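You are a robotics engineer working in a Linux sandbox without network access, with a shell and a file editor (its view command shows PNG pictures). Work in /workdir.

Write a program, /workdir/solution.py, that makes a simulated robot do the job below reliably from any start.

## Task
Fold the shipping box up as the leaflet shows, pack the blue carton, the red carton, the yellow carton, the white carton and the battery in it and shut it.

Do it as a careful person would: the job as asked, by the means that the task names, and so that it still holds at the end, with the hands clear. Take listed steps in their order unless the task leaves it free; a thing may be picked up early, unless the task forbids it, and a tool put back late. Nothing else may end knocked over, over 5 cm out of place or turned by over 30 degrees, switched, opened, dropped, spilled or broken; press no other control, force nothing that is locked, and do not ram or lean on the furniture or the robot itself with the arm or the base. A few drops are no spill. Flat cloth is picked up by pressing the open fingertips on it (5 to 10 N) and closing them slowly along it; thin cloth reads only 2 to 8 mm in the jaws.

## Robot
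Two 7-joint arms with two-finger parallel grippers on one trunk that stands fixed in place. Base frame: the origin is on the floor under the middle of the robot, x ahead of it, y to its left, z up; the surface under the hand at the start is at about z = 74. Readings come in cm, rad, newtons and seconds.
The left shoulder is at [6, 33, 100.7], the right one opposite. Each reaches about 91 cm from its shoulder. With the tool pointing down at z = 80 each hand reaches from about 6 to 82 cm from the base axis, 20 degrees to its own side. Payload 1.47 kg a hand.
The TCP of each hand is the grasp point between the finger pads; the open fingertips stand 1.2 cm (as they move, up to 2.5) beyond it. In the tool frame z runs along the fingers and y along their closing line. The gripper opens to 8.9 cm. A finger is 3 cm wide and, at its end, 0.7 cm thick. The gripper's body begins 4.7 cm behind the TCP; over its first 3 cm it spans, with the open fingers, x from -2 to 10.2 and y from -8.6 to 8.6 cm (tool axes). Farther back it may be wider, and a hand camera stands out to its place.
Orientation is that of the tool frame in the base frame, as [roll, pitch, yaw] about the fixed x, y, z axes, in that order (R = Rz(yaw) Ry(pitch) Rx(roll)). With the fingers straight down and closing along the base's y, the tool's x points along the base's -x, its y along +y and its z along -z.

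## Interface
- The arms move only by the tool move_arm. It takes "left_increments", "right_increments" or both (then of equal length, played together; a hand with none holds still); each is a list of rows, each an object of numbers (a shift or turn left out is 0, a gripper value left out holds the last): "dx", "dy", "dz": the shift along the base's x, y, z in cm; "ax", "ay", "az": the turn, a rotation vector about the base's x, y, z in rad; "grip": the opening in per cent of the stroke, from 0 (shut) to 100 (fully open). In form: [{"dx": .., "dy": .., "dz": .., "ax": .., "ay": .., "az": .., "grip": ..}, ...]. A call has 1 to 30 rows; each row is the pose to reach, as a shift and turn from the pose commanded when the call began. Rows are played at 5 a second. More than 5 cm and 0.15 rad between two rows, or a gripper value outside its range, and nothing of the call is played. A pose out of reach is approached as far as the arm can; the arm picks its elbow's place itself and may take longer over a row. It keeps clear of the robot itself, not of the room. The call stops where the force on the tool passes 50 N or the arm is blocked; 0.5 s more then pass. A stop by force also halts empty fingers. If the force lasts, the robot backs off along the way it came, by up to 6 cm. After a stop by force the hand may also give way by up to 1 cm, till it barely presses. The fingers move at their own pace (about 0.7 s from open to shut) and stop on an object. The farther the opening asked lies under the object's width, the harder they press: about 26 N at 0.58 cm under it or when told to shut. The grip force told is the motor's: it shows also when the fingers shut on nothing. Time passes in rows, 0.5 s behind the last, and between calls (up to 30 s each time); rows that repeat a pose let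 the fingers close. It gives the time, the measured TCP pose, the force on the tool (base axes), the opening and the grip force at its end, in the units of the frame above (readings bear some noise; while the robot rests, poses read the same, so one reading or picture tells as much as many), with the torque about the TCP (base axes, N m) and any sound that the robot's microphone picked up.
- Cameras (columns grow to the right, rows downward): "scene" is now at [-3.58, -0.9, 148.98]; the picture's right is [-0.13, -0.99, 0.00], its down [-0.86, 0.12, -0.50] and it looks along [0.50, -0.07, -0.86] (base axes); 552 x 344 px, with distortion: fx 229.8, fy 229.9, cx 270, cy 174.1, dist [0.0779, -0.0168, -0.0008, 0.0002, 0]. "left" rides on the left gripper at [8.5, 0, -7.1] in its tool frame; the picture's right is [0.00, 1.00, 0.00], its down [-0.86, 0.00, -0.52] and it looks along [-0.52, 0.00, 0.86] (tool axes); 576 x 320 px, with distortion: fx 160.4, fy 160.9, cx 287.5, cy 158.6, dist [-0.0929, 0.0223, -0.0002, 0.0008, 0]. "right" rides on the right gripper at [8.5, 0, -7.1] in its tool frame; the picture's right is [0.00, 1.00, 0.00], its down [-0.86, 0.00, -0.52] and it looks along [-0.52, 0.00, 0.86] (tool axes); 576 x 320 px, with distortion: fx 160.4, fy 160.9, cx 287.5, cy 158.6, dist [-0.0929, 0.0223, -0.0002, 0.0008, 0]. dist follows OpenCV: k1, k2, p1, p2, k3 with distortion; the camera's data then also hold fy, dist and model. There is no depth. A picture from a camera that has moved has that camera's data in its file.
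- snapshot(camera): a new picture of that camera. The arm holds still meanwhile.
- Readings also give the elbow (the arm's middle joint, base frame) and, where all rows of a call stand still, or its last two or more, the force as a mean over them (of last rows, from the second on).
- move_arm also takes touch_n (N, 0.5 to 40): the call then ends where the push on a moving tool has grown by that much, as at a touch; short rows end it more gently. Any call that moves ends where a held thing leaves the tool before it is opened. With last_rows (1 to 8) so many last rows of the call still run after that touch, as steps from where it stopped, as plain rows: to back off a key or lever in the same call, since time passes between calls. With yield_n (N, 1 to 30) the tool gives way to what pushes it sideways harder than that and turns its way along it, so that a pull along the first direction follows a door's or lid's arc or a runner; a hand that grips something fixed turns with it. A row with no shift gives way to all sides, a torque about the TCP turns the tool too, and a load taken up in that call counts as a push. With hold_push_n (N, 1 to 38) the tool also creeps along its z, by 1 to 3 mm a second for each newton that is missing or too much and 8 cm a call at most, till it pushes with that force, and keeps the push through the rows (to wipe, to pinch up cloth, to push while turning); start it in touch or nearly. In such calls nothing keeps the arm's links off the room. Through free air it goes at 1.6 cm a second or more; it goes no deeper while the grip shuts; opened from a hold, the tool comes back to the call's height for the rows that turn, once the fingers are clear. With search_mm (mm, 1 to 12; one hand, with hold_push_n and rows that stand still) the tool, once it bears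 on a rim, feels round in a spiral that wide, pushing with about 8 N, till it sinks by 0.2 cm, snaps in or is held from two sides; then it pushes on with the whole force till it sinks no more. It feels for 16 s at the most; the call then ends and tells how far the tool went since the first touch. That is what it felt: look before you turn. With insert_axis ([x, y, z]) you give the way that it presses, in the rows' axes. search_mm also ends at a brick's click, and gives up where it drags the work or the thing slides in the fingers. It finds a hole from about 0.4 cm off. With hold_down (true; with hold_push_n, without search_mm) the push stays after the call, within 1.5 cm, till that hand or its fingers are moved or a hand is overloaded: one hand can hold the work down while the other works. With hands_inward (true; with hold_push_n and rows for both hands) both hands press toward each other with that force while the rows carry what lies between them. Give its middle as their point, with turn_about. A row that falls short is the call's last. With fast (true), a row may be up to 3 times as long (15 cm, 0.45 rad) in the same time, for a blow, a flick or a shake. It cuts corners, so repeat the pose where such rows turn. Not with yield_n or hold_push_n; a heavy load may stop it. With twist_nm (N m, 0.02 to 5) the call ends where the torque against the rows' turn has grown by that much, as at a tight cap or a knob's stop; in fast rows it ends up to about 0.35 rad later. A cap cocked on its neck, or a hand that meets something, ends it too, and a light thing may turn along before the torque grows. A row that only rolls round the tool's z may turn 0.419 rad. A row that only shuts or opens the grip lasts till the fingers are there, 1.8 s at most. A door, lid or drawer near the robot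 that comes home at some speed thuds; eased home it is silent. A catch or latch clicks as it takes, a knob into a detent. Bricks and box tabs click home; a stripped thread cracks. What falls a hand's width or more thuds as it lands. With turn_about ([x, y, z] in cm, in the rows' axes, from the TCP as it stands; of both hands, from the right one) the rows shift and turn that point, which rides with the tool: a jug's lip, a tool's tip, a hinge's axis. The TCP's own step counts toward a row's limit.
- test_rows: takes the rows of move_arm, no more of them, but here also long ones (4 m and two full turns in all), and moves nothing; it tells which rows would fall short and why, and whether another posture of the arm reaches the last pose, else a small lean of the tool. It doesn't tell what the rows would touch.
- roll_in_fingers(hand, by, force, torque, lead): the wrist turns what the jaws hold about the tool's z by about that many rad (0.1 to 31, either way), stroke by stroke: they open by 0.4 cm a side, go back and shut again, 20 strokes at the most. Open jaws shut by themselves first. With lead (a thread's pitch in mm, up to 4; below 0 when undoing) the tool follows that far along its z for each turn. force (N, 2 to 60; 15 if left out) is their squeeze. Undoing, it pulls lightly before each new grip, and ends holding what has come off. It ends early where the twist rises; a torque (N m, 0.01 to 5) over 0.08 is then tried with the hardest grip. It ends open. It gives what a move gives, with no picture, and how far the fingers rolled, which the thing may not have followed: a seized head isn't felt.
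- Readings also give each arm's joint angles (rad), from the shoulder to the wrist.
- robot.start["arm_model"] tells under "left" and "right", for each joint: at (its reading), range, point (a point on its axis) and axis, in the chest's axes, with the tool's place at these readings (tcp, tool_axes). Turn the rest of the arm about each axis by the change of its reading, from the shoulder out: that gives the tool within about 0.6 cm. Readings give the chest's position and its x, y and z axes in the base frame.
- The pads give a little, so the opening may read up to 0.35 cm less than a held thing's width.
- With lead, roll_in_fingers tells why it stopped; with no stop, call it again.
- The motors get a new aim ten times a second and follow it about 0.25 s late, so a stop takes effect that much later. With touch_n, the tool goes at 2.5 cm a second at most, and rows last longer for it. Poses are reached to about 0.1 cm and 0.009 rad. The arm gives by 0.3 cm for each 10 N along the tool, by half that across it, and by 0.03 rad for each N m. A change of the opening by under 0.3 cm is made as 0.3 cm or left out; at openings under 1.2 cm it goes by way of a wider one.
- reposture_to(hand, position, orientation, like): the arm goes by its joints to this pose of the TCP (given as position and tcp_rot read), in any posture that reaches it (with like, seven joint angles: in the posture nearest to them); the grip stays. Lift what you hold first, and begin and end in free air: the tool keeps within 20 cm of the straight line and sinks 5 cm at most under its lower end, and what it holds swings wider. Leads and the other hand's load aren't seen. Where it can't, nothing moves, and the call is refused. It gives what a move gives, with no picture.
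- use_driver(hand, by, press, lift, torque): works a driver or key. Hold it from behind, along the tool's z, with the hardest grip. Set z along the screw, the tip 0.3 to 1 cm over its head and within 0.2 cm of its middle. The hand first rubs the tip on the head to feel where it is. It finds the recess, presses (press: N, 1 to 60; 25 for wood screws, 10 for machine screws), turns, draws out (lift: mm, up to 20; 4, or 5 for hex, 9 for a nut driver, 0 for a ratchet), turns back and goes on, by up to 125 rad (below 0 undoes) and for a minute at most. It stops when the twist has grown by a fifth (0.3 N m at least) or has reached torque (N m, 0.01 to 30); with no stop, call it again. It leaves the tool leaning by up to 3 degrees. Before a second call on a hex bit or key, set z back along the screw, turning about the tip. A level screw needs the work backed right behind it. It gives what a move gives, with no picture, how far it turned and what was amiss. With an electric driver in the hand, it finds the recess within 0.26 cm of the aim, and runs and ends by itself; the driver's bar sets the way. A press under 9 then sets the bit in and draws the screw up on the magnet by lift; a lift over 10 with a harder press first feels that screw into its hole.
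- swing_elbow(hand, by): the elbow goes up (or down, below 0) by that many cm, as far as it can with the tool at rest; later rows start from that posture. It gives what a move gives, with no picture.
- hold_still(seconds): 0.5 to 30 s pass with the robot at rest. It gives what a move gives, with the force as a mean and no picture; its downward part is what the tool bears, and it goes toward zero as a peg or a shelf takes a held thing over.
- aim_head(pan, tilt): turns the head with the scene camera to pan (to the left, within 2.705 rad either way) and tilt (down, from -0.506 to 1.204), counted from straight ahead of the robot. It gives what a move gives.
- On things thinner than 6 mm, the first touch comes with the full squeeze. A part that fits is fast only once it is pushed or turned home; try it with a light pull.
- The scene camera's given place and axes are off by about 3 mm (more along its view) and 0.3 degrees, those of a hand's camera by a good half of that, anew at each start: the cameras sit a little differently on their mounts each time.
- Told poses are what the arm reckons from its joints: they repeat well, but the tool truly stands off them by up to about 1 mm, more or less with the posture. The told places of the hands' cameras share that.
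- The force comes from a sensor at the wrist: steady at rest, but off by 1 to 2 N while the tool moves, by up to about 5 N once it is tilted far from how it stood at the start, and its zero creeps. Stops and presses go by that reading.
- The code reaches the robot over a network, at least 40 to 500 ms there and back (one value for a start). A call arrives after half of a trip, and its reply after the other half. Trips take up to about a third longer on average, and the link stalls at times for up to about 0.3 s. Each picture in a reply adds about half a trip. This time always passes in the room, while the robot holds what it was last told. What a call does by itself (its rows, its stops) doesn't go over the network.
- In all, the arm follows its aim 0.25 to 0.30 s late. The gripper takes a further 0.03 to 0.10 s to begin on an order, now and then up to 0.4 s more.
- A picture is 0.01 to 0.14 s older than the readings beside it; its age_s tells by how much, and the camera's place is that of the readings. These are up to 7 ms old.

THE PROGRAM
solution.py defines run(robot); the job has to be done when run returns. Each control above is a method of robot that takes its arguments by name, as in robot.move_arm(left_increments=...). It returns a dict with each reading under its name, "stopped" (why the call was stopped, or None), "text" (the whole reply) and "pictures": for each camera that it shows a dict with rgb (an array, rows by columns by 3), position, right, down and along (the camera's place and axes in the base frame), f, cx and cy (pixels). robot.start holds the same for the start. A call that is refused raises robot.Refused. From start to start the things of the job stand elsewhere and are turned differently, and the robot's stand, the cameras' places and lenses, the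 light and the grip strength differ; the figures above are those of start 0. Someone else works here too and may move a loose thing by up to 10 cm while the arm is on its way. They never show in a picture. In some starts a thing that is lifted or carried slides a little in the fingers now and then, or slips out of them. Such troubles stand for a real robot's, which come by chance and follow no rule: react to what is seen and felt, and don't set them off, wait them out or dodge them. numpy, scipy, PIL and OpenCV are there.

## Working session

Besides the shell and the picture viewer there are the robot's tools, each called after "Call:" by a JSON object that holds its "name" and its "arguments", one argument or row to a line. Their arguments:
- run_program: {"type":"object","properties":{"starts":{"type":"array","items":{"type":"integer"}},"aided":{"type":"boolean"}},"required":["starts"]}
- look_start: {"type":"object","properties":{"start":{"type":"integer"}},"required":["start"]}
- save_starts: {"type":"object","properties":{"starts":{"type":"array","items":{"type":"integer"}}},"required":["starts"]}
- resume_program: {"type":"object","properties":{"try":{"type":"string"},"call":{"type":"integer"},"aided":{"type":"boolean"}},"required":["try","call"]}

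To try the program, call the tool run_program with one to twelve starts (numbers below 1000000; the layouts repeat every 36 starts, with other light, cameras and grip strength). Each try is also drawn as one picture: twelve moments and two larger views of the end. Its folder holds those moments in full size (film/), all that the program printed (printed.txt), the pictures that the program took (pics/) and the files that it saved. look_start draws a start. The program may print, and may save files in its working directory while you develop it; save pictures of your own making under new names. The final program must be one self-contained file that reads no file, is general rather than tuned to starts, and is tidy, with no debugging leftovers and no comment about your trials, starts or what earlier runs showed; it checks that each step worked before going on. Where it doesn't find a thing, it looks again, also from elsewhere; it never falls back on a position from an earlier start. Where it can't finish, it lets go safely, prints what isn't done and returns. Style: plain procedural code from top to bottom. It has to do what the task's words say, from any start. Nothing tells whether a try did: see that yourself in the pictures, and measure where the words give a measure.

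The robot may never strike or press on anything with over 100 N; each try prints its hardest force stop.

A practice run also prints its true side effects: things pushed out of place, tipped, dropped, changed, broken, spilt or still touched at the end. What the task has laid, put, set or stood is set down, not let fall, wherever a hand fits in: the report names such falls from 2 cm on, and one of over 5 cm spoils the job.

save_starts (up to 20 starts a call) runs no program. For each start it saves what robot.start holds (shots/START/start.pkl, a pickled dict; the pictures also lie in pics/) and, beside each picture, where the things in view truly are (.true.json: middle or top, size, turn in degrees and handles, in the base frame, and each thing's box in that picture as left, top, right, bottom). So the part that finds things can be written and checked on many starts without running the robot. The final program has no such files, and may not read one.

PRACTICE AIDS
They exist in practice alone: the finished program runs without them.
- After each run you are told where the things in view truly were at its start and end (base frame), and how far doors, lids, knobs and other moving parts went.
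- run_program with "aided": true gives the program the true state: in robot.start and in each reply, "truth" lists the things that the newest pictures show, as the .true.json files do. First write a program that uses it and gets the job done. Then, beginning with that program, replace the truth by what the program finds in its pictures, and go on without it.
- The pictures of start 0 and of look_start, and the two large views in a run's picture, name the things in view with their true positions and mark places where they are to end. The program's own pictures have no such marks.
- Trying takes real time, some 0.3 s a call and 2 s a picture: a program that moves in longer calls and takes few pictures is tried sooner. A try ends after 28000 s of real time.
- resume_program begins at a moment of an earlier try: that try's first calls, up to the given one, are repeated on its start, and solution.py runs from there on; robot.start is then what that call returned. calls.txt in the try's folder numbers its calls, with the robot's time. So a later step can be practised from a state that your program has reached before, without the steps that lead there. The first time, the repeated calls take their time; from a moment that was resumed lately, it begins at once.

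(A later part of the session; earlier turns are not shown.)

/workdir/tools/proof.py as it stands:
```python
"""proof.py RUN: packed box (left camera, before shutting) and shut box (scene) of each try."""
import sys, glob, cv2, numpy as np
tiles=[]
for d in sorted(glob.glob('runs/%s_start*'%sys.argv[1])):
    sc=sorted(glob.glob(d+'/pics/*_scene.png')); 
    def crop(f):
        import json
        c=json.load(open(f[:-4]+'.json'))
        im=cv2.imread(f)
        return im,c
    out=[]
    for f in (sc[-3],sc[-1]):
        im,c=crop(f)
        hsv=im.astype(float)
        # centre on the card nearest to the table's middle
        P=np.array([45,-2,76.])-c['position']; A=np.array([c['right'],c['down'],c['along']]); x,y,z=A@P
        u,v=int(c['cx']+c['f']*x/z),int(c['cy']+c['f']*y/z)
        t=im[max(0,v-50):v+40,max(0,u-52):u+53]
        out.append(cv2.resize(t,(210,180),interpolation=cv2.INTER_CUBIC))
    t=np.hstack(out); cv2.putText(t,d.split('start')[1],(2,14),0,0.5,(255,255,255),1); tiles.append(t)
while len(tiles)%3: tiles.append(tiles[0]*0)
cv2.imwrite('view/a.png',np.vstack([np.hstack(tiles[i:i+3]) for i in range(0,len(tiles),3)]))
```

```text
packing the items: stopped in row 6 (right hand): the held thing left the tool; the commanded pose is now the measured one
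packing the items: stopped in row 10 (right hand): the held thing left the tool; the commanded pose is now the measured one
Done: the box is folded, packed and shut.

start 327: the program ran to its end; ended at 734 s after 345 calls; force stops 0; side effects: none; picture: runs/089_start327/film.png
truly, at the start (base frame, cm): shipping box middle [48.2, -8.1, 74.1], turned -99.0 degrees; carton middle [56.0, -26.7, 75.0], turned 4.0 degrees; shipping box inside top [48.3, -8.1, 74.3], turned -99.0 degrees; carton middle [42.1, 18.5, 75.0], turned 32.0 degrees; carton middle [42.7, -28.3, 74.9], turned -96.0 degrees; carton middle [62.8, 13.5, 75.0], turned 139.0 degrees; battery middle [70.1, 9.9, 74.8], turned 95.0 degrees; shipping box right side middle [46.3, -19.5, 74.1], turned to 0.0 degrees (shut 90.0, open 0.0); shipping box right back ear middle [55.7, -21.0, 74.1], turned to 0.0 degrees (shut 90.0, open 0.0); shipping box right front ear middle [36.7, -17.9, 74.1], turned to -0.0 degrees (shut 90.0, open 0.0); shipping box right lid wing middle [65.1, -21.5, 74.1], turned to 0.0 degrees (shut 90.0, open 0.0); shipping box left front ear middle [40.4, 4.9, 74.1], turned to -0.0 degrees (shut 90.0, open 0.0); shipping box back wall middle [57.6, -9.6, 74.1], turned to -0.0 degrees (shut 90.0, open 0.0); shipping box front wall middle [38.7, -6.5, 74.1], turned to -0.0 degrees (shut 90.0, open 0.0); shipping box left side middle [50.0, 3.3, 74.1], turned to 0.0 degrees (shut 90.0, open 0.0); shipping box wall top middle [36.0, -6.1, 74.1], turned to -0.0 degrees (shut 90.0, open 0.0)
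truly, at the end (base frame, cm): shipping box inside top [42.3, -0.2, 74.3], turned -91.0 degrees; polish bottle middle [44.2, 32.0, 78.4], turned -90.0 degrees; shipping box left lid wing middle [42.5, 8.6, 77.0], turned to 87.8 degrees (shut 90.0, open 0.0); shipping box right lid wing middle [42.2, -9.0, 77.0], turned to 87.9 degrees (shut 90.0, open 0.0); shipping box left side middle [42.3, 9.0, 76.6], turned to 89.8 degrees (shut 90.0, open 0.0); shipping box right side middle [42.0, -9.3, 76.6], turned to 90.6 degrees (shut 90.0, open 0.0); pick tin middle [37.2, 35.5, 75.4], turned -90.0 degrees; oil bottle middle [44.2, 38.5, 77.8], turned -90.0 degrees; shipping box lid middle [42.6, -0.2, 78.8], turned to 90.7 degrees (shut 90.0, open 0.0); shipping box wall top middle [35.3, -0.1, 79.0], turned to 77.2 degrees (shut 90.0, open 0.0); shipping box inner wall middle [35.7, -0.1, 76.7], turned to 101.7 degrees (shut 90.0, open 0.0); shipping box back wall middle [49.3, -0.3, 76.6], turned to 90.7 degrees (shut 90.0, open 0.0); shipping box front wall middle [35.0, -0.1, 76.6], turned to 89.6 degrees (shut 90.0, open 0.0); duster middle [59.8, 36.1, 76.0], its own corners [[53.4, 43.3, 76.8], [58.5, 35.3, 74.1], [56.8, 30.9, 75.9], [65.0, 44.0, 74.1]], 26% lying open; lube bottle middle [44.2, 44.5, 77.0], turned -90.0 degrees; fret eraser middle [37.2, 43.5, 75.5], turned 0.0 degrees
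truly, parts that move: shipping box right side turns from 90 (shut) to 0 (open) degrees: 0 at the start, 0 to 140.4 on the way, 90.6 at the end; shipping box right back ear turns from 90 (shut) to 0 (open) degrees: 0 at the start, -12.3 to 165.3 on the way, 95.5 at the end; shipping box right front ear turns from 90 (shut) to 0 (open) degrees: -0 at the start, -12.3 to 166.3 on the way, 89.6 at the end; shipping box right lid wing turns from 90 (shut) to 0 (open) degrees: 0 at the start, 0 to 103.7 on the way, 87.9 at the end; shipping box left front ear turns from 90 (shut) to 0 (open) degrees: -0 at the start, -9.9 to 168.4 on the way, 89.6 at the end; shipping box back wall turns from 90 (shut) to 0 (open) degrees: -0 at the start, -1.9 to 90.7 on the way, 90.7 at the end; shipping box front wall turns from 90 (shut) to 0 (open) degrees: -0 at the start, -0 to 91.2 on the way, 89.6 at the end; shipping box left side turns from 90 (shut) to 0 (open) degrees: 0 at the start, 0 to 139.3 on the way, 89.8 at the end
Done: the box is folded, packed and shut.

start 328: the program ran to its end; ended at 641 s after 350 calls; force stops 0; side effects: none; picture: runs/089_start328/film.png
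truly, at the start (base frame, cm): shipping box middle [50.5, 5.5, 74.1], turned -96.0 degrees; carton middle [39.4, -18.0, 75.0], turned 141.0 degrees; shipping box inside top [50.7, 5.5, 74.3], turned -96.0 degrees; carton middle [46.9, 24.8, 75.0], turned 111.0 degrees; carton middle [54.6, -16.5, 74.9], turned 132.0 degrees; carton middle [62.0, 25.3, 75.0], turned -123.0 degrees; battery middle [72.9, 24.0, 74.8], turned -154.0 degrees; shipping box right front ear middle [39.6, -5.0, 74.1], turned to -0.0 degrees (shut 90.0, open 0.0); shipping box right side middle [49.3, -6.0, 74.1], turned to 0.0 degrees (shut 90.0, open 0.0); polish bottle middle [39.2, 37.0, 78.4], turned -90.0 degrees; shipping box left front ear middle [42.0, 18.0, 74.1], turned to -0.0 degrees (shut 90.0, open 0.0); shipping box right back ear middle [58.8, -6.9, 74.1], turned to 0.0 degrees (shut 90.0, open 0.0); oil bottle middle [39.2, 43.5, 77.8], turned -90.0 degrees; shipping box left side middle [51.7, 17.0, 74.1], turned to 0.0 degrees (shut 90.0, open 0.0); pick tin middle [32.2, 40.5, 75.4], turned -90.0 degrees; shipping box wall top middle [38.2, 6.8, 74.1], turned to -0.0 degrees (shut 90.0, open 0.0)
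truly, at the end (base frame, cm): shipping box inside top [42.3, 0.2, 74.3], turned -90.0 degrees; shipping box left lid wing middle [42.4, 8.9, 77.0], turned to 87.8 degrees (shut 90.0, open 0.0); shipping box right lid wing middle [42.3, -8.6, 77.0], turned to 87.8 degrees (shut 90.0, open 0.0); shipping box left side middle [42.2, 9.3, 76.6], turned to 89.8 degrees (shut 90.0, open 0.0); shipping box right side middle [42.1, -9.0, 76.6], turned to 89.8 degrees (shut 90.0, open 0.0); polish bottle middle [39.2, 37.0, 78.4], turned -90.0 degrees; shipping box lid middle [42.6, 0.1, 78.8], turned to 90.6 degrees (shut 90.0, open 0.0); shipping box wall top middle [35.3, 0.2, 79.0], turned to 75.8 degrees (shut 90.0, open 0.0); shipping box lid flap middle [36.0, 0.2, 76.7], turned to 89.8 degrees (shut 90.0, open 0.0); shipping box inner wall middle [35.7, 0.2, 76.8], turned to 103.1 degrees (shut 90.0, open 0.0); shipping box back wall middle [49.3, 0.1, 76.6], turned to 90.7 degrees (shut 90.0, open 0.0); oil bottle middle [39.2, 43.5, 77.8], turned -90.0 degrees; shipping box front wall middle [35.0, 0.2, 76.6], turned to 89.6 degrees (shut 90.0, open 0.0); pick tin middle [32.2, 40.5, 75.4], turned -90.0 degrees; duster middle [54.8, 41.1, 76.0], its own corners [[48.4, 48.3, 76.8], [53.5, 40.3, 74.1], [51.8, 35.9, 75.9], [60.0, 49.0, 74.1]], 26% lying open; lube bottle middle [39.2, 49.5, 77.0], turned -90.0 degrees
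truly, parts that move: shipping box right front ear turns from 90 (shut) to 0 (open) degrees: -0 at the start, -9.7 to 166.5 on the way, 89.6 at the end; shipping box right side turns from 90 (shut) to 0 (open) degrees: 0 at the start, 0 to 139.2 on the way, 89.8 at the end; shipping box left front ear turns from 90 (shut) to 0 (open) degrees: -0 at the start, -12.1 to 166.6 on the way, 89.6 at the end; shipping box right back ear turns from 90 (shut) to 0 (open) degrees: 0 at the start, -9.7 to 166.6 on the way, 95 at the end; shipping box left side turns from 90 (shut) to 0 (open) degrees: 0 at the start, 0 to 140.3 on the way, 89.8 at the end; shipping box wall top turns from 90 (shut) to 0 (open) degrees: -0 at the start, -0 to 85.5 on the way, 75.8 at the end; shipping box left back ear turns from 90 (shut) to 0 (open) degrees: 0 at the start, -12 to 165.5 on the way, 94.7 at the end; shipping box front wall turns from 90 (shut) to 0 (open) degrees: -0 at the start, -0 to 91.2 on the way, 89.6 at the end
Done: the box is folded, packed and shut.

start 329: the program ran to its end; ended at 658 s after 335 calls; force stops 0; side effects: none; picture: runs/089_start329/film.png
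truly, at the start (base frame, cm): shipping box middle [57.7, -2.4, 74.1], turned -88.0 degrees; carton middle [83.1, -26.3, 75.0], turned -162.0 degrees; shipping box inside top [57.8, -2.4, 74.3], turned -88.0 degrees; carton middle [57.4, 21.3, 75.0], turned -42.0 degrees; carton middle [64.5, -26.4, 74.9], turned -41.0 degrees; carton middle [61.4, 29.9, 75.0], turned 83.0 degrees; battery middle [72.2, 18.7, 74.8], turned -163.0 degrees; polish bottle middle [54.2, 37.0, 78.4], turned -90.0 degrees; shipping box left front ear middle [47.5, 8.8, 74.1], turned to -0.0 degrees (shut 90.0, open 0.0); pick tin middle [47.2, 40.5, 75.4], turned -90.0 degrees; shipping box left side middle [57.3, 9.2, 74.1], turned to 0.0 degrees (shut 90.0, open 0.0); oil bottle middle [54.2, 43.5, 77.8], turned -90.0 degrees; shipping box left back ear middle [66.8, 9.5, 74.1], turned to 0.0 degrees (shut 90.0, open 0.0); fret eraser middle [47.2, 48.5, 75.5], turned 0.0 degrees; lube bottle middle [54.2, 49.5, 77.0], turned -90.0 degrees; shipping box front wall middle [48.1, -2.7, 74.1], turned to -0.0 degrees (shut 90.0, open 0.0)
truly, at the end (base frame, cm): shipping box inside top [50.6, -1.9, 74.3], turned -90.0 degrees; shipping box right lid wing middle [50.7, -10.6, 77.0], turned to 87.8 degrees (shut 90.0, open 0.0); shipping box left lid wing middle [50.5, 6.9, 77.0], turned to 87.9 degrees (shut 90.0, open 0.0); shipping box right side middle [50.5, -11.0, 76.6], turned to 89.6 degrees (shut 90.0, open 0.0); shipping box left side middle [50.3, 7.3, 76.6], turned to 90.3 degrees (shut 90.0, open 0.0); polish bottle middle [54.2, 37.0, 78.4], turned -90.0 degrees; shipping box lid middle [50.8, -1.9, 78.8], turned to 90.7 degrees (shut 90.0, open 0.0); shipping box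 wall top middle [43.6, -1.9, 79.0], turned to 78.5 degrees (shut 90.0, open 0.0); shipping box inner wall middle [43.9, -1.9, 76.7], turned to 100.5 degrees (shut 90.0, open 0.0); shipping box back wall middle [57.5, -1.8, 76.6], turned to 90.7 degrees (shut 90.0, open 0.0); shipping box front wall middle [43.2, -1.9, 76.6], turned to 89.5 degrees (shut 90.0, open 0.0); pick tin middle [47.2, 40.5, 75.4], turned -90.0 degrees; oil bottle middle [54.2, 43.5, 77.8], turned -90.0 degrees; duster middle [69.8, 41.1, 76.0], its own corners [[63.4, 48.3, 76.8], [68.5, 40.3, 74.1], [66.8, 36.0, 75.9], [75.0, 49.0, 74.1]], 26% lying open; fret eraser middle [47.2, 48.5, 75.5], turned 0.0 degrees; lube bottle middle [54.2, 49.5, 77.0], turned -90.0 degrees
truly, parts that move: shipping box left front ear turns from 90 (shut) to 0 (open) degrees: -0 at the start, -11.7 to 166.3 on the way, 89.6 at the end; shipping box left side turns from 90 (shut) to 0 (open) degrees: 0 at the start, 0 to 140.1 on the way, 90.3 at the end; shipping box left back ear turns from 90 (shut) to 0 (open) degrees: 0 at the start, -11.7 to 165.4 on the way, 94.9 at the end; shipping box front wall turns from 90 (shut) to 0 (open) degrees: -0 at the start, -0 to 91.3 on the way, 89.5 at the end; shipping box left lid wing turns from 90 (shut) to 0 (open) degrees: 0 at the start, 0 to 103.4 on the way, 87.9 at the end; shipping box back wall turns from 90 (shut) to 0 (open) degrees: -0 at the start, -1.8 to 90.7 on the way, 90.7 at the end; shipping box right side turns from 90 (shut) to 0 (open) degrees: 0 at the start, 0 to 139.4 on the way, 89.6 at the end; shipping box right front ear turns from 90 (shut) to 0 (open) degrees: -0 at the start, -10.2 to 166.6 on the way, 89.6 at the end
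Done: the box is folded, packed and shut.

start 330: the program ran to its end; ended at 711 s after 389 calls; force stops 0; side effects: none; picture: runs/089_start330/film.png
truly, at the start (base frame, cm): shipping box middle [48.8, 7.7, 74.1], turned -100.0 degrees; carton middle [66.1, -21.3, 75.0], turned -172.0 degrees; shipping box inside top [49.0, 7.7, 74.3], turned -100.0 degrees; carton middle [53.9, 32.5, 75.0], turned -106.0 degrees; carton middle [43.7, -14.2, 74.9], turned -53.0 degrees; carton middle [65.7, 38.3, 75.0], turned -51.0 degrees; battery middle [63.5, 23.7, 74.8], turned 159.0 degrees; shipping box right side middle [46.9, -3.7, 74.1], turned to 0.0 degrees (shut 90.0, open 0.0); shipping box right front ear middle [37.3, -2.0, 74.1], turned to -0.0 degrees (shut 90.0, open 0.0); shipping box right back ear middle [56.3, -5.3, 74.1], turned to 0.0 degrees (shut 90.0, open 0.0); shipping box front wall middle [39.4, 9.3, 74.1], turned to -0.0 degrees (shut 90.0, open 0.0); shipping box back wall middle [58.3, 6.1, 74.1], turned to -0.0 degrees (shut 90.0, open 0.0); shipping box wall top middle [36.7, 9.8, 74.1], turned to -0.0 degrees (shut 90.0, open 0.0); shipping box right lid wing middle [65.7, -5.8, 74.1], turned to 0.0 degrees (shut 90.0, open 0.0); shipping box inner wall middle [34.0, 10.2, 74.1], turned to 0.0 degrees (shut 90.0, open 0.0); shipping box left front ear middle [41.2, 20.7, 74.1], turned to -0.0 degrees (shut 90.0, open 0.0)
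truly, at the end (base frame, cm): shipping box inside top [42.4, 0.0, 74.3], turned -91.0 degrees; shipping box right lid wing middle [42.2, -8.7, 76.9], turned to 87.9 degrees (shut 90.0, open 0.0); shipping box left lid wing middle [42.6, 8.8, 76.9], turned to 87.9 degrees (shut 90.0, open 0.0); shipping box right side middle [42.0, -9.1, 76.6], turned to 90.4 degrees (shut 90.0, open 0.0); shipping box left side middle [42.4, 9.2, 76.6], turned to 90.3 degrees (shut 90.0, open 0.0); shipping box lid middle [42.7, 0.0, 78.8], turned to 91.0 degrees (shut 90.0, open 0.0); shipping box wall top middle [35.4, 0.2, 79.1], turned to 73.5 degrees (shut 90.0, open 0.0); shipping box inner wall middle [35.8, 0.2, 76.8], turned to 105.3 degrees (shut 90.0, open 0.0); shipping box back wall middle [49.4, -0.1, 76.6], turned to 90.6 degrees (shut 90.0, open 0.0); shipping box front wall middle [35.1, 0.2, 76.6], turned to 89.7 degrees (shut 90.0, open 0.0); polish bottle middle [44.2, 47.0, 78.4], turned -90.0 degrees; pick tin middle [37.2, 50.5, 75.4], turned -90.0 degrees; oil bottle middle [44.2, 53.5, 77.8], turned -90.0 degrees; duster middle [59.8, 51.1, 76.0], its own corners [[53.3, 58.3, 76.8], [58.5, 50.3, 74.1], [56.8, 45.9, 75.9], [65.0, 59.0, 74.1]], 26% lying open; fret eraser middle [37.2, 58.5, 75.5], turned 0.0 degrees; lube bottle middle [44.2, 59.5, 77.0], turned -90.0 degrees
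truly, parts that move: shipping box right side turns from 90 (shut) to 0 (open) degrees: 0 at the start, 0 to 140.7 on the way, 90.4 at the end; shipping box right front ear turns from 90 (shut) to 0 (open) degrees: -0 at the start, -12.9 to 167 on the way, 89.6 at the end; shipping box right back ear turns from 90 (shut) to 0 (open) degrees: 0 at the start, -12.9 to 166.7 on the way, 94.9 at the end; shipping box front wall turns from 90 (shut) to 0 (open) degrees: -0 at the start, -0 to 91.2 on the way, 89.7 at the end; shipping box back wall turns from 90 (shut) to 0 (open) degrees: -0 at the start, -1.7 to 90.7 on the way, 90.6 at the end; shipping box wall top turns from 90 (shut) to 0 (open) degrees: -0 at the start, -0 to 83.7 on the way, 73.5 at the end; shipping box right lid wing turns from 90 (shut) to 0 (open) degrees: 0 at the start, 0 to 103.4 on the way, 87.9 at the end; shipping box inner wall turns from 90 (shut) to 0 (open) degrees: 0 at the start, 0 to 127.4 on the way, 105.3 at the end
packing the items: the item has slipped from the fingers
packing the items: stopped in row 10 (left hand): the held thing left the tool; the commanded pose is now the measured one
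Done: the box is folded, packed and shut.

start 331: the program ran to its end; ended at 674 s after 347 calls; force stops 0; side effects: none; picture: runs/089_start331/film.png
truly, at the start (base frame, cm): shipping box middle [49.6, 9.2, 74.1], turned -61.0 degrees; carton middle [41.6, -10.6, 75.0], turned 95.0 degrees; shipping box inside top [49.8, 9.3, 74.3], turned -61.0 degrees; carton middle [53.6, 40.9, 75.0], turned 24.0 degrees; carton middle [55.4, -10.4, 74.9], turned -123.0 degrees; carton middle [50.1, 32.5, 75.0], turned 30.0 degrees; battery middle [39.6, 32.9, 74.8], turned -67.0 degrees; shipping box right front ear middle [46.6, -5.6, 74.1], turned to -0.0 degrees (shut 90.0, open 0.0); shipping box right side middle [55.2, -0.9, 74.1], turned to 0.0 degrees (shut 90.0, open 0.0); shipping box wall top middle [38.8, 3.3, 74.1], turned to -0.0 degrees (shut 90.0, open 0.0); shipping box front wall middle [41.2, 4.6, 74.1], turned to -0.0 degrees (shut 90.0, open 0.0); shipping box inner wall middle [36.5, 2.0, 74.1], turned to 0.0 degrees (shut 90.0, open 0.0); shipping box right back ear middle [63.5, 3.7, 74.1], turned to 0.0 degrees (shut 90.0, open 0.0); shipping box left front ear middle [35.5, 14.7, 74.1], turned to -0.0 degrees (shut 90.0, open 0.0); shipping box back wall middle [58.0, 13.8, 74.1], turned to -0.0 degrees (shut 90.0, open 0.0); shipping box left side middle [44.1, 19.4, 74.1], turned to 0.0 degrees (shut 90.0, open 0.0)
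truly, at the end (base frame, cm): shipping box inside top [42.4, -0.1, 74.3], turned -89.0 degrees; shipping box left lid wing middle [42.4, 8.7, 76.9], turned to 87.8 degrees (shut 90.0, open 0.0); shipping box left side middle [42.1, 9.1, 76.6], turned to 89.9 degrees (shut 90.0, open 0.0); shipping box right lid wing middle [42.5, -8.9, 76.9], turned to 87.8 degrees (shut 90.0, open 0.0); shipping box right side middle [42.3, -9.3, 76.6], turned to 89.7 degrees (shut 90.0, open 0.0); shipping box lid middle [42.7, -0.1, 78.8], turned to 91.5 degrees (shut 90.0, open 0.0); shipping box wall top middle [35.4, -0.2, 79.0], turned to 76.4 degrees (shut 90.0, open 0.0); shipping box back wall middle [49.4, 0.0, 76.6], turned to 90.2 degrees (shut 90.0, open 0.0); shipping box inner wall middle [35.7, -0.2, 76.7], turned to 102.5 degrees (shut 90.0, open 0.0); shipping box front wall middle [35.0, -0.2, 76.6], turned to 89.6 degrees (shut 90.0, open 0.0); polish bottle middle [44.2, 47.0, 78.4], turned -90.0 degrees; pick tin middle [37.2, 50.5, 75.4], turned -90.0 degrees; oil bottle middle [44.2, 53.5, 77.8], turned -90.0 degrees; duster middle [59.8, 51.1, 76.0], its own corners [[53.3, 58.3, 76.8], [58.5, 50.3, 74.1], [56.8, 45.9, 75.9], [65.0, 59.0, 74.1]], 26% lying open; fret eraser middle [37.2, 58.5, 75.5], turned 0.0 degrees; lube bottle middle [44.2, 59.5, 77.0], turned -90.0 degrees
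truly, parts that move: shipping box right front ear turns from 90 (shut) to 0 (open) degrees: -0 at the start, -8.7 to 166.4 on the way, 89.6 at the end; shipping box right side turns from 90 (shut) to 0 (open) degrees: 0 at the start, 0 to 138.7 on the way, 89.7 at the end; shipping box wall top turns from 90 (shut) to 0 (open) degrees: -0 at the start, -0 to 84.9 on the way, 76.4 at the end; shipping box front wall turns from 90 (shut) to 0 (open) degrees: -0 at the start, -0 to 91.2 on the way, 89.6 at the end; shipping box inner wall turns from 90 (shut) to 0 (open) degrees: 0 at the start, 0 to 127.3 on the way, 102.5 at the end; shipping box right back ear turns from 90 (shut) to 0 (open) degrees: 0 at the start, -8.7 to 166.9 on the way, 95.7 at the end; shipping box left front ear turns from 90 (shut) to 0 (open) degrees: -0 at the start, -12.6 to 166.2 on the way, 89.6 at the end; shipping box back wall turns from 90 (shut) to 0 (open) degrees: -0 at the start, -2.1 to 90.7 on the way, 90.2 at the end
Done: the box is folded, packed and shut.

start 332: the program ran to its end; ended at 636 s after 343 calls; force stops 0; side effects: none; picture: runs/089_start332/film.png
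truly, at the start (base frame, cm): shipping box middle [43.7, 0.0, 74.1], turned -88.0 degrees; carton middle [31.9, -31.1, 75.0], turned -138.0 degrees; shipping box inside top [43.9, 0.0, 74.3], turned -88.0 degrees; carton middle [41.2, 18.0, 75.0], turned 36.0 degrees; carton middle [44.2, -19.2, 74.9], turned 38.0 degrees; carton middle [47.7, 31.1, 75.0], turned -165.0 degrees; battery middle [57.4, 26.0, 74.8], turned 87.0 degrees; shipping box left side middle [43.2, 11.6, 74.1], turned to 0.0 degrees (shut 90.0, open 0.0); shipping box left back ear middle [52.7, 12.0, 74.1], turned to 0.0 degrees (shut 90.0, open 0.0); shipping box right back ear middle [53.7, -11.1, 74.1], turned to 0.0 degrees (shut 90.0, open 0.0); shipping box right side middle [44.2, -11.5, 74.1], turned to 0.0 degrees (shut 90.0, open 0.0); shipping box left front ear middle [33.4, 11.2, 74.1], turned to -0.0 degrees (shut 90.0, open 0.0); polish bottle middle [39.2, 37.0, 78.4], turned -90.0 degrees; shipping box right lid wing middle [63.0, -9.6, 74.1], turned to 0.0 degrees (shut 90.0, open 0.0); shipping box right front ear middle [34.5, -11.9, 74.1], turned to -0.0 degrees (shut 90.0, open 0.0); shipping box left lid wing middle [62.1, 11.4, 74.1], turned to 0.0 degrees (shut 90.0, open 0.0)
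truly, at the end (base frame, cm): shipping box inside top [42.5, 0.1, 74.3], turned -91.0 degrees; shipping box left lid wing middle [42.7, 8.9, 77.0], turned to 87.7 degrees (shut 90.0, open 0.0); shipping box left side middle [42.5, 9.3, 76.6], turned to 89.6 degrees (shut 90.0, open 0.0); shipping box right lid wing middle [42.4, -8.7, 77.0], turned to 87.8 degrees (shut 90.0, open 0.0); shipping box right side middle [42.2, -9.1, 76.6], turned to 89.8 degrees (shut 90.0, open 0.0); polish bottle middle [39.2, 37.0, 78.4], turned -90.0 degrees; shipping box lid middle [42.8, 0.1, 78.8], turned to 90.7 degrees (shut 90.0, open 0.0); shipping box wall top middle [35.5, 0.2, 79.0], turned to 77.3 degrees (shut 90.0, open 0.0); shipping box inner wall middle [35.9, 0.2, 76.7], turned to 101.6 degrees (shut 90.0, open 0.0); shipping box back wall middle [49.5, 0.0, 76.6], turned to 90.2 degrees (shut 90.0, open 0.0); shipping box front wall middle [35.1, 0.2, 76.6], turned to 89.6 degrees (shut 90.0, open 0.0); oil bottle middle [39.2, 43.5, 77.8], turned -90.0 degrees; pick tin middle [32.2, 40.5, 75.4], turned -90.0 degrees; duster middle [54.8, 41.1, 76.0], its own corners [[48.4, 48.3, 76.8], [53.5, 40.3, 74.1], [51.8, 35.9, 75.9], [60.0, 49.0, 74.1]], 26% lying open; lube bottle middle [39.2, 49.5, 77.0], turned -90.0 degrees; fret eraser middle [32.2, 48.5, 75.5], turned 0.0 degrees
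truly, parts that move: shipping box left side turns from 90 (shut) to 0 (open) degrees: 0 at the start, 0 to 140.5 on the way, 89.6 at the end; shipping box left back ear turns from 90 (shut) to 0 (open) degrees: 0 at the start, -12.4 to 165.4 on the way, 94.8 at the end; shipping box right back ear turns from 90 (shut) to 0 (open) degrees: 0 at the start, -9.8 to 166.3 on the way, 94.8 at the end; shipping box right side turns from 90 (shut) to 0 (open) degrees: 0 at the start, 0 to 139.2 on the way, 89.8 at the end; shipping box left front ear turns from 90 (shut) to 0 (open) degrees: -0 at the start, -12.4 to 166.2 on the way, 89.6 at the end; shipping box right lid wing turns from 90 (shut) to 0 (open) degrees: 0 at the start, 0 to 103.2 on the way, 87.8 at the end; shipping box right front ear turns from 90 (shut) to 0 (open) degrees: -0 at the start, -9.8 to 166.1 on the way, 89.6 at the end; shipping box left lid wing turns from 90 (shut) to 0 (open) degrees: 0 at the start, 0 to 101.3 on the way, 87.7 at the end
Done: the box is folded, packed and shut.

start 333: the program ran to its end; ended at 654 s after 354 calls; force stops 0; side effects: none; picture: runs/089_start333/film.png
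truly, at the start (base frame, cm): shipping box middle [56.4, 6.2, 74.1], turned -110.0 degrees; carton middle [82.9, -14.2, 75.0], turned -161.0 degrees; shipping box inside top [56.5, 6.2, 74.3], turned -110.0 degrees; carton middle [53.8, 28.4, 75.0], turned 128.0 degrees; carton middle [69.8, -17.3, 74.9], turned -58.0 degrees; carton middle [49.7, 36.7, 75.0], turned 21.0 degrees; battery middle [66.1, 23.1, 74.8], turned 52.0 degrees; polish bottle middle [49.2, 42.0, 78.4], turned -90.0 degrees; shipping box left front ear middle [51.2, 20.4, 74.1], turned to -0.0 degrees (shut 90.0, open 0.0); oil bottle middle [49.2, 48.5, 77.8], turned -90.0 degrees; pick tin middle [42.2, 45.5, 75.4], turned -90.0 degrees; shipping box inner wall middle [42.3, 11.4, 74.1], turned to 0.0 degrees (shut 90.0, open 0.0); shipping box left side middle [60.3, 17.1, 74.1], turned to 0.0 degrees (shut 90.0, open 0.0); shipping box wall top middle [44.8, 10.5, 74.1], turned to -0.0 degrees (shut 90.0, open 0.0); shipping box front wall middle [47.4, 9.5, 74.1], turned to -0.0 degrees (shut 90.0, open 0.0); lube bottle middle [49.2, 54.5, 77.0], turned -90.0 degrees
truly, at the end (base frame, cm): shipping box inside top [47.0, 3.2, 74.3], turned -90.0 degrees; shipping box left lid wing middle [47.1, 12.0, 76.9], turned to 87.9 degrees (shut 90.0, open 0.0); shipping box left side middle [46.9, 12.3, 76.6], turned to 90.2 degrees (shut 90.0, open 0.0); shipping box right lid wing middle [47.0, -5.6, 76.9], turned to 87.8 degrees (shut 90.0, open 0.0); shipping box right side middle [46.8, -5.9, 76.6], turned to 90.0 degrees (shut 90.0, open 0.0); polish bottle middle [49.2, 42.0, 78.4], turned -90.0 degrees; shipping box lid middle [47.3, 3.2, 78.7], turned to 91.2 degrees (shut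 90.0, open 0.0); shipping box wall top middle [40.0, 3.3, 79.0], turned to 79.9 degrees (shut 90.0, open 0.0); shipping box inner wall middle [40.4, 3.3, 76.7], turned to 99.1 degrees (shut 90.0, open 0.0); shipping box back wall middle [54.0, 3.2, 76.6], turned to 90.7 degrees (shut 90.0, open 0.0); shipping box front wall middle [39.6, 3.3, 76.6], turned to 89.5 degrees (shut 90.0, open 0.0); pick tin middle [42.2, 45.5, 75.4], turned -90.0 degrees; oil bottle middle [49.2, 48.5, 77.8], turned -90.0 degrees; duster middle [64.8, 46.1, 76.0], its own corners [[58.4, 53.3, 76.8], [63.5, 45.3, 74.1], [61.9, 40.9, 75.9], [70.0, 54.0, 74.1]], 26% lying open; fret eraser middle [42.2, 53.5, 75.5], turned 0.0 degrees; lube bottle middle [49.2, 54.5, 77.0], turned -90.0 degrees
truly, parts that move: shipping box left front ear turns from 90 (shut) to 0 (open) degrees: -0 at the start, -8.8 to 168.6 on the way, 89.6 at the end; shipping box inner wall turns from 90 (shut) to 0 (open) degrees: 0 at the start, 0 to 124.9 on the way, 99.1 at the end; shipping box left side turns from 90 (shut) to 0 (open) degrees: 0 at the start, 0 to 138.8 on the way, 90.2 at the end; shipping box wall top turns from 90 (shut) to 0 (open) degrees: -0 at the start, -0 to 87.1 on the way, 79.9 at the end; shipping box front wall turns from 90 (shut) to 0 (open) degrees: -0 at the start, -0 to 91.2 on the way, 89.5 at the end; shipping box left back ear turns from 90 (shut) to 0 (open) degrees: 0 at the start, -8.8 to 167.4 on the way, 95.1 at the end; shipping box right back ear turns from 90 (shut) to 0 (open) degrees: 0 at the start, -11.4 to 166.9 on the way, 95.3 at the end; shipping box right side turns from 90 (shut) to 0 (open) degrees: 0 at the start, 0 to 140 on the way, 90 at the end
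Done: the box is folded, packed and shut.

start 334: the program ran to its end; ended at 763 s after 380 calls; force stops 0; side effects: none; picture: runs/089_start334/film.png
truly, at the start (base frame, cm): shipping box middle [51.7, -1.0, 74.1], turned -110.0 degrees; carton middle [41.9, -18.8, 75.0], turned 76.0 degrees; shipping box inside top [51.9, -1.1, 74.3], turned -110.0 degrees; carton middle [76.1, 14.9, 75.0], turned 180.0 degrees; carton middle [87.3, -12.9, 74.9], turned 63.0 degrees; carton middle [85.4, 14.4, 75.0], turned 25.0 degrees; battery middle [63.2, 22.3, 74.8], turned 58.0 degrees; shipping box right side middle [47.9, -11.9, 74.1], turned to 0.0 degrees (shut 90.0, open 0.0); shipping box right front ear middle [38.7, -8.6, 74.1], turned to -0.0 degrees (shut 90.0, open 0.0); polish bottle middle [49.2, 37.0, 78.4], turned -90.0 degrees; shipping box left front ear middle [46.4, 13.2, 74.1], turned to -0.0 degrees (shut 90.0, open 0.0); shipping box right back ear middle [56.9, -15.1, 74.1], turned to 0.0 degrees (shut 90.0, open 0.0); pick tin middle [42.2, 40.5, 75.4], turned -90.0 degrees; oil bottle middle [49.2, 43.5, 77.8], turned -90.0 degrees; shipping box inner wall middle [37.6, 4.0, 74.1], turned to -0.0 degrees (shut 90.0, open 0.0); shipping box front wall middle [42.7, 2.2, 74.1], turned to -0.0 degrees (shut 90.0, open 0.0)
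truly, at the end (base frame, cm): shipping box inside top [45.6, -0.2, 74.3], turned -90.0 degrees; shipping box left lid wing middle [45.7, 8.6, 77.0], turned to 87.7 degrees (shut 90.0, open 0.0); shipping box left side middle [45.5, 9.0, 76.6], turned to 89.4 degrees (shut 90.0, open 0.0); shipping box right lid wing middle [45.6, -8.9, 77.0], turned to 87.8 degrees (shut 90.0, open 0.0); shipping box right side middle [45.4, -9.3, 76.6], turned to 90.1 degrees (shut 90.0, open 0.0); polish bottle middle [49.2, 37.0, 78.4], turned -90.0 degrees; shipping box lid middle [45.9, -0.2, 78.8], turned to 90.6 degrees (shut 90.0, open 0.0); shipping box wall top middle [38.6, -0.1, 79.0], turned to 76.1 degrees (shut 90.0, open 0.0); pick tin middle [42.2, 40.5, 75.4], turned -90.0 degrees; shipping box lid flap middle [39.3, -0.1, 76.7], turned to 89.8 degrees (shut 90.0, open 0.0); shipping box inner wall middle [39.0, -0.1, 76.7], turned to 102.8 degrees (shut 90.0, open 0.0); shipping box back wall middle [52.6, -0.2, 76.6], turned to 90.7 degrees (shut 90.0, open 0.0); shipping box front wall middle [38.3, -0.1, 76.6], turned to 89.6 degrees (shut 90.0, open 0.0); oil bottle middle [49.2, 43.5, 77.8], turned -90.0 degrees; duster middle [64.8, 41.1, 76.0], its own corners [[58.4, 48.3, 76.8], [63.5, 40.3, 74.1], [61.8, 36.0, 75.9], [70.0, 49.0, 74.1]], 26% lying open; fret eraser middle [42.2, 48.5, 75.5], turned 0.0 degrees
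truly, parts that move: shipping box right side turns from 90 (shut) to 0 (open) degrees: 0 at the start, 0 to 140.8 on the way, 90.1 at the end; shipping box right front ear turns from 90 (shut) to 0 (open) degrees: -0 at the start, -13.1 to 165.5 on the way, 89.6 at the end; shipping box left front ear turns from 90 (shut) to 0 (open) degrees: -0 at the start, -11.8 to 168.1 on the way, 89.6 at the end; shipping box right back ear turns from 90 (shut) to 0 (open) degrees: 0 at the start, -13 to 167 on the way, 95.5 at the end; shipping box inner wall turns from 90 (shut) to 0 (open) degrees: -0 at the start, -0 to 127.6 on the way, 102.8 at the end; shipping box front wall turns from 90 (shut) to 0 (open) degrees: -0 at the start, -0 to 91.2 on the way, 89.6 at the end; shipping box left side turns from 90 (shut) to 0 (open) degrees: 0 at the start, 0 to 140.2 on the way, 89.4 at the end; shipping box left back ear turns from 90 (shut) to 0 (open) degrees: 0 at the start, -11.8 to 166.8 on the way, 95.1 at the end
packing the items: the battery has moved
Done: the box is folded, packed and shut.

start 335: the program ran to its end; ended at 634 s after 335 calls; force stops 0; side effects: none; picture: runs/089_start335/film.png
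truly, at the start (base frame, cm): shipping box middle [57.5, -1.7, 74.1], turned -91.0 degrees; carton middle [50.5, -20.9, 75.0], turned -176.0 degrees; shipping box inside top [57.7, -1.7, 74.3], turned -91.0 degrees; carton middle [45.0, 17.7, 75.0], turned -104.0 degrees; carton middle [66.1, -21.8, 74.9], turned 81.0 degrees; carton middle [46.5, 26.3, 75.0], turned 8.0 degrees; battery middle [71.6, 15.9, 74.8], turned 138.0 degrees; polish bottle middle [49.2, 37.0, 78.4], turned -90.0 degrees; shipping box right front ear middle [47.7, -13.2, 74.1], turned to -0.0 degrees (shut 90.0, open 0.0); shipping box left front ear middle [47.9, 9.9, 74.1], turned to -0.0 degrees (shut 90.0, open 0.0); pick tin middle [42.2, 40.5, 75.4], turned -90.0 degrees; oil bottle middle [49.2, 43.5, 77.8], turned -90.0 degrees; shipping box right side middle [57.4, -13.3, 74.1], turned to 0.0 degrees (shut 90.0, open 0.0); shipping box left side middle [57.7, 9.8, 74.1], turned to 0.0 degrees (shut 90.0, open 0.0); shipping box inner wall middle [42.5, -1.6, 74.1], turned to 0.0 degrees (shut 90.0, open 0.0); shipping box wall top middle [45.2, -1.6, 74.1], turned to -0.0 degrees (shut 90.0, open 0.0)
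truly, at the end (base frame, cm): shipping box inside top [46.4, -3.5, 74.3], turned -85.0 degrees; shipping box left lid wing middle [45.6, 5.3, 76.9], turned to 87.8 degrees (shut 90.0, open 0.0); shipping box left side middle [45.4, 5.6, 76.6], turned to 90.1 degrees (shut 90.0, open 0.0); shipping box right lid wing middle [47.2, -12.2, 76.9], turned to 87.8 degrees (shut 90.0, open 0.0); shipping box right side middle [47.0, -12.6, 76.6], turned to 89.6 degrees (shut 90.0, open 0.0); polish bottle middle [49.2, 37.0, 78.4], turned -90.0 degrees; shipping box lid middle [46.6, -3.4, 78.8], turned to 91.0 degrees (shut 90.0, open 0.0); shipping box wall top middle [39.4, -4.1, 79.0], turned to 78.0 degrees (shut 90.0, open 0.0); shipping box back wall middle [53.3, -2.8, 76.6], turned to 90.6 degrees (shut 90.0, open 0.0); shipping box inner wall middle [39.8, -4.0, 76.7], turned to 101.0 degrees (shut 90.0, open 0.0); shipping box front wall middle [39.1, -4.1, 76.6], turned to 89.5 degrees (shut 90.0, open 0.0); pick tin middle [42.2, 40.5, 75.4], turned -90.0 degrees; oil bottle middle [49.2, 43.5, 77.8], turned -90.0 degrees; duster middle [64.8, 41.1, 76.0], its own corners [[58.4, 48.3, 76.8], [63.5, 40.3, 74.1], [61.8, 36.0, 75.9], [70.0, 49.0, 74.1]], 26% lying open; fret eraser middle [42.2, 48.5, 75.5], turned 0.0 degrees; lube bottle middle [49.2, 49.5, 77.0], turned -90.0 degrees
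truly, parts that move: shipping box right front ear turns from 90 (shut) to 0 (open) degrees: -0 at the start, -10.7 to 166.7 on the way, 89.6 at the end; shipping box left front ear turns from 90 (shut) to 0 (open) degrees: -0 at the start, -10.9 to 166.5 on the way, 89.6 at the end; shipping box right side turns from 90 (shut) to 0 (open) degrees: 0 at the start, 0 to 139.7 on the way, 89.6 at the end; shipping box left side turns from 90 (shut) to 0 (open) degrees: 0 at the start, 0 to 139.8 on the way, 90.1 at the end; shipping box inner wall turns from 90 (shut) to 0 (open) degrees: 0 at the start, 0 to 130.6 on the way, 101 at the end; shipping box wall top turns from 90 (shut) to 0 (open) degrees: -0 at the start, -0 to 87.3 on the way, 78 at the end; shipping box left back ear turns from 90 (shut) to 0 (open) degrees: 0 at the start, -10.9 to 165.3 on the way, 94.3 at the end; shipping box left lid wing turns from 90 (shut) to 0 (open) degrees: 0 at the start, 0 to 103.9 on the way, 87.8 at the end
Done: the box is folded, packed and shut.
```

```bash
cd /workdir; cp solution.py /tmp/final_c.py; export OMP_NUM_THREADS=1; python tools/proof.py 089
```

```text
(no output)
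```

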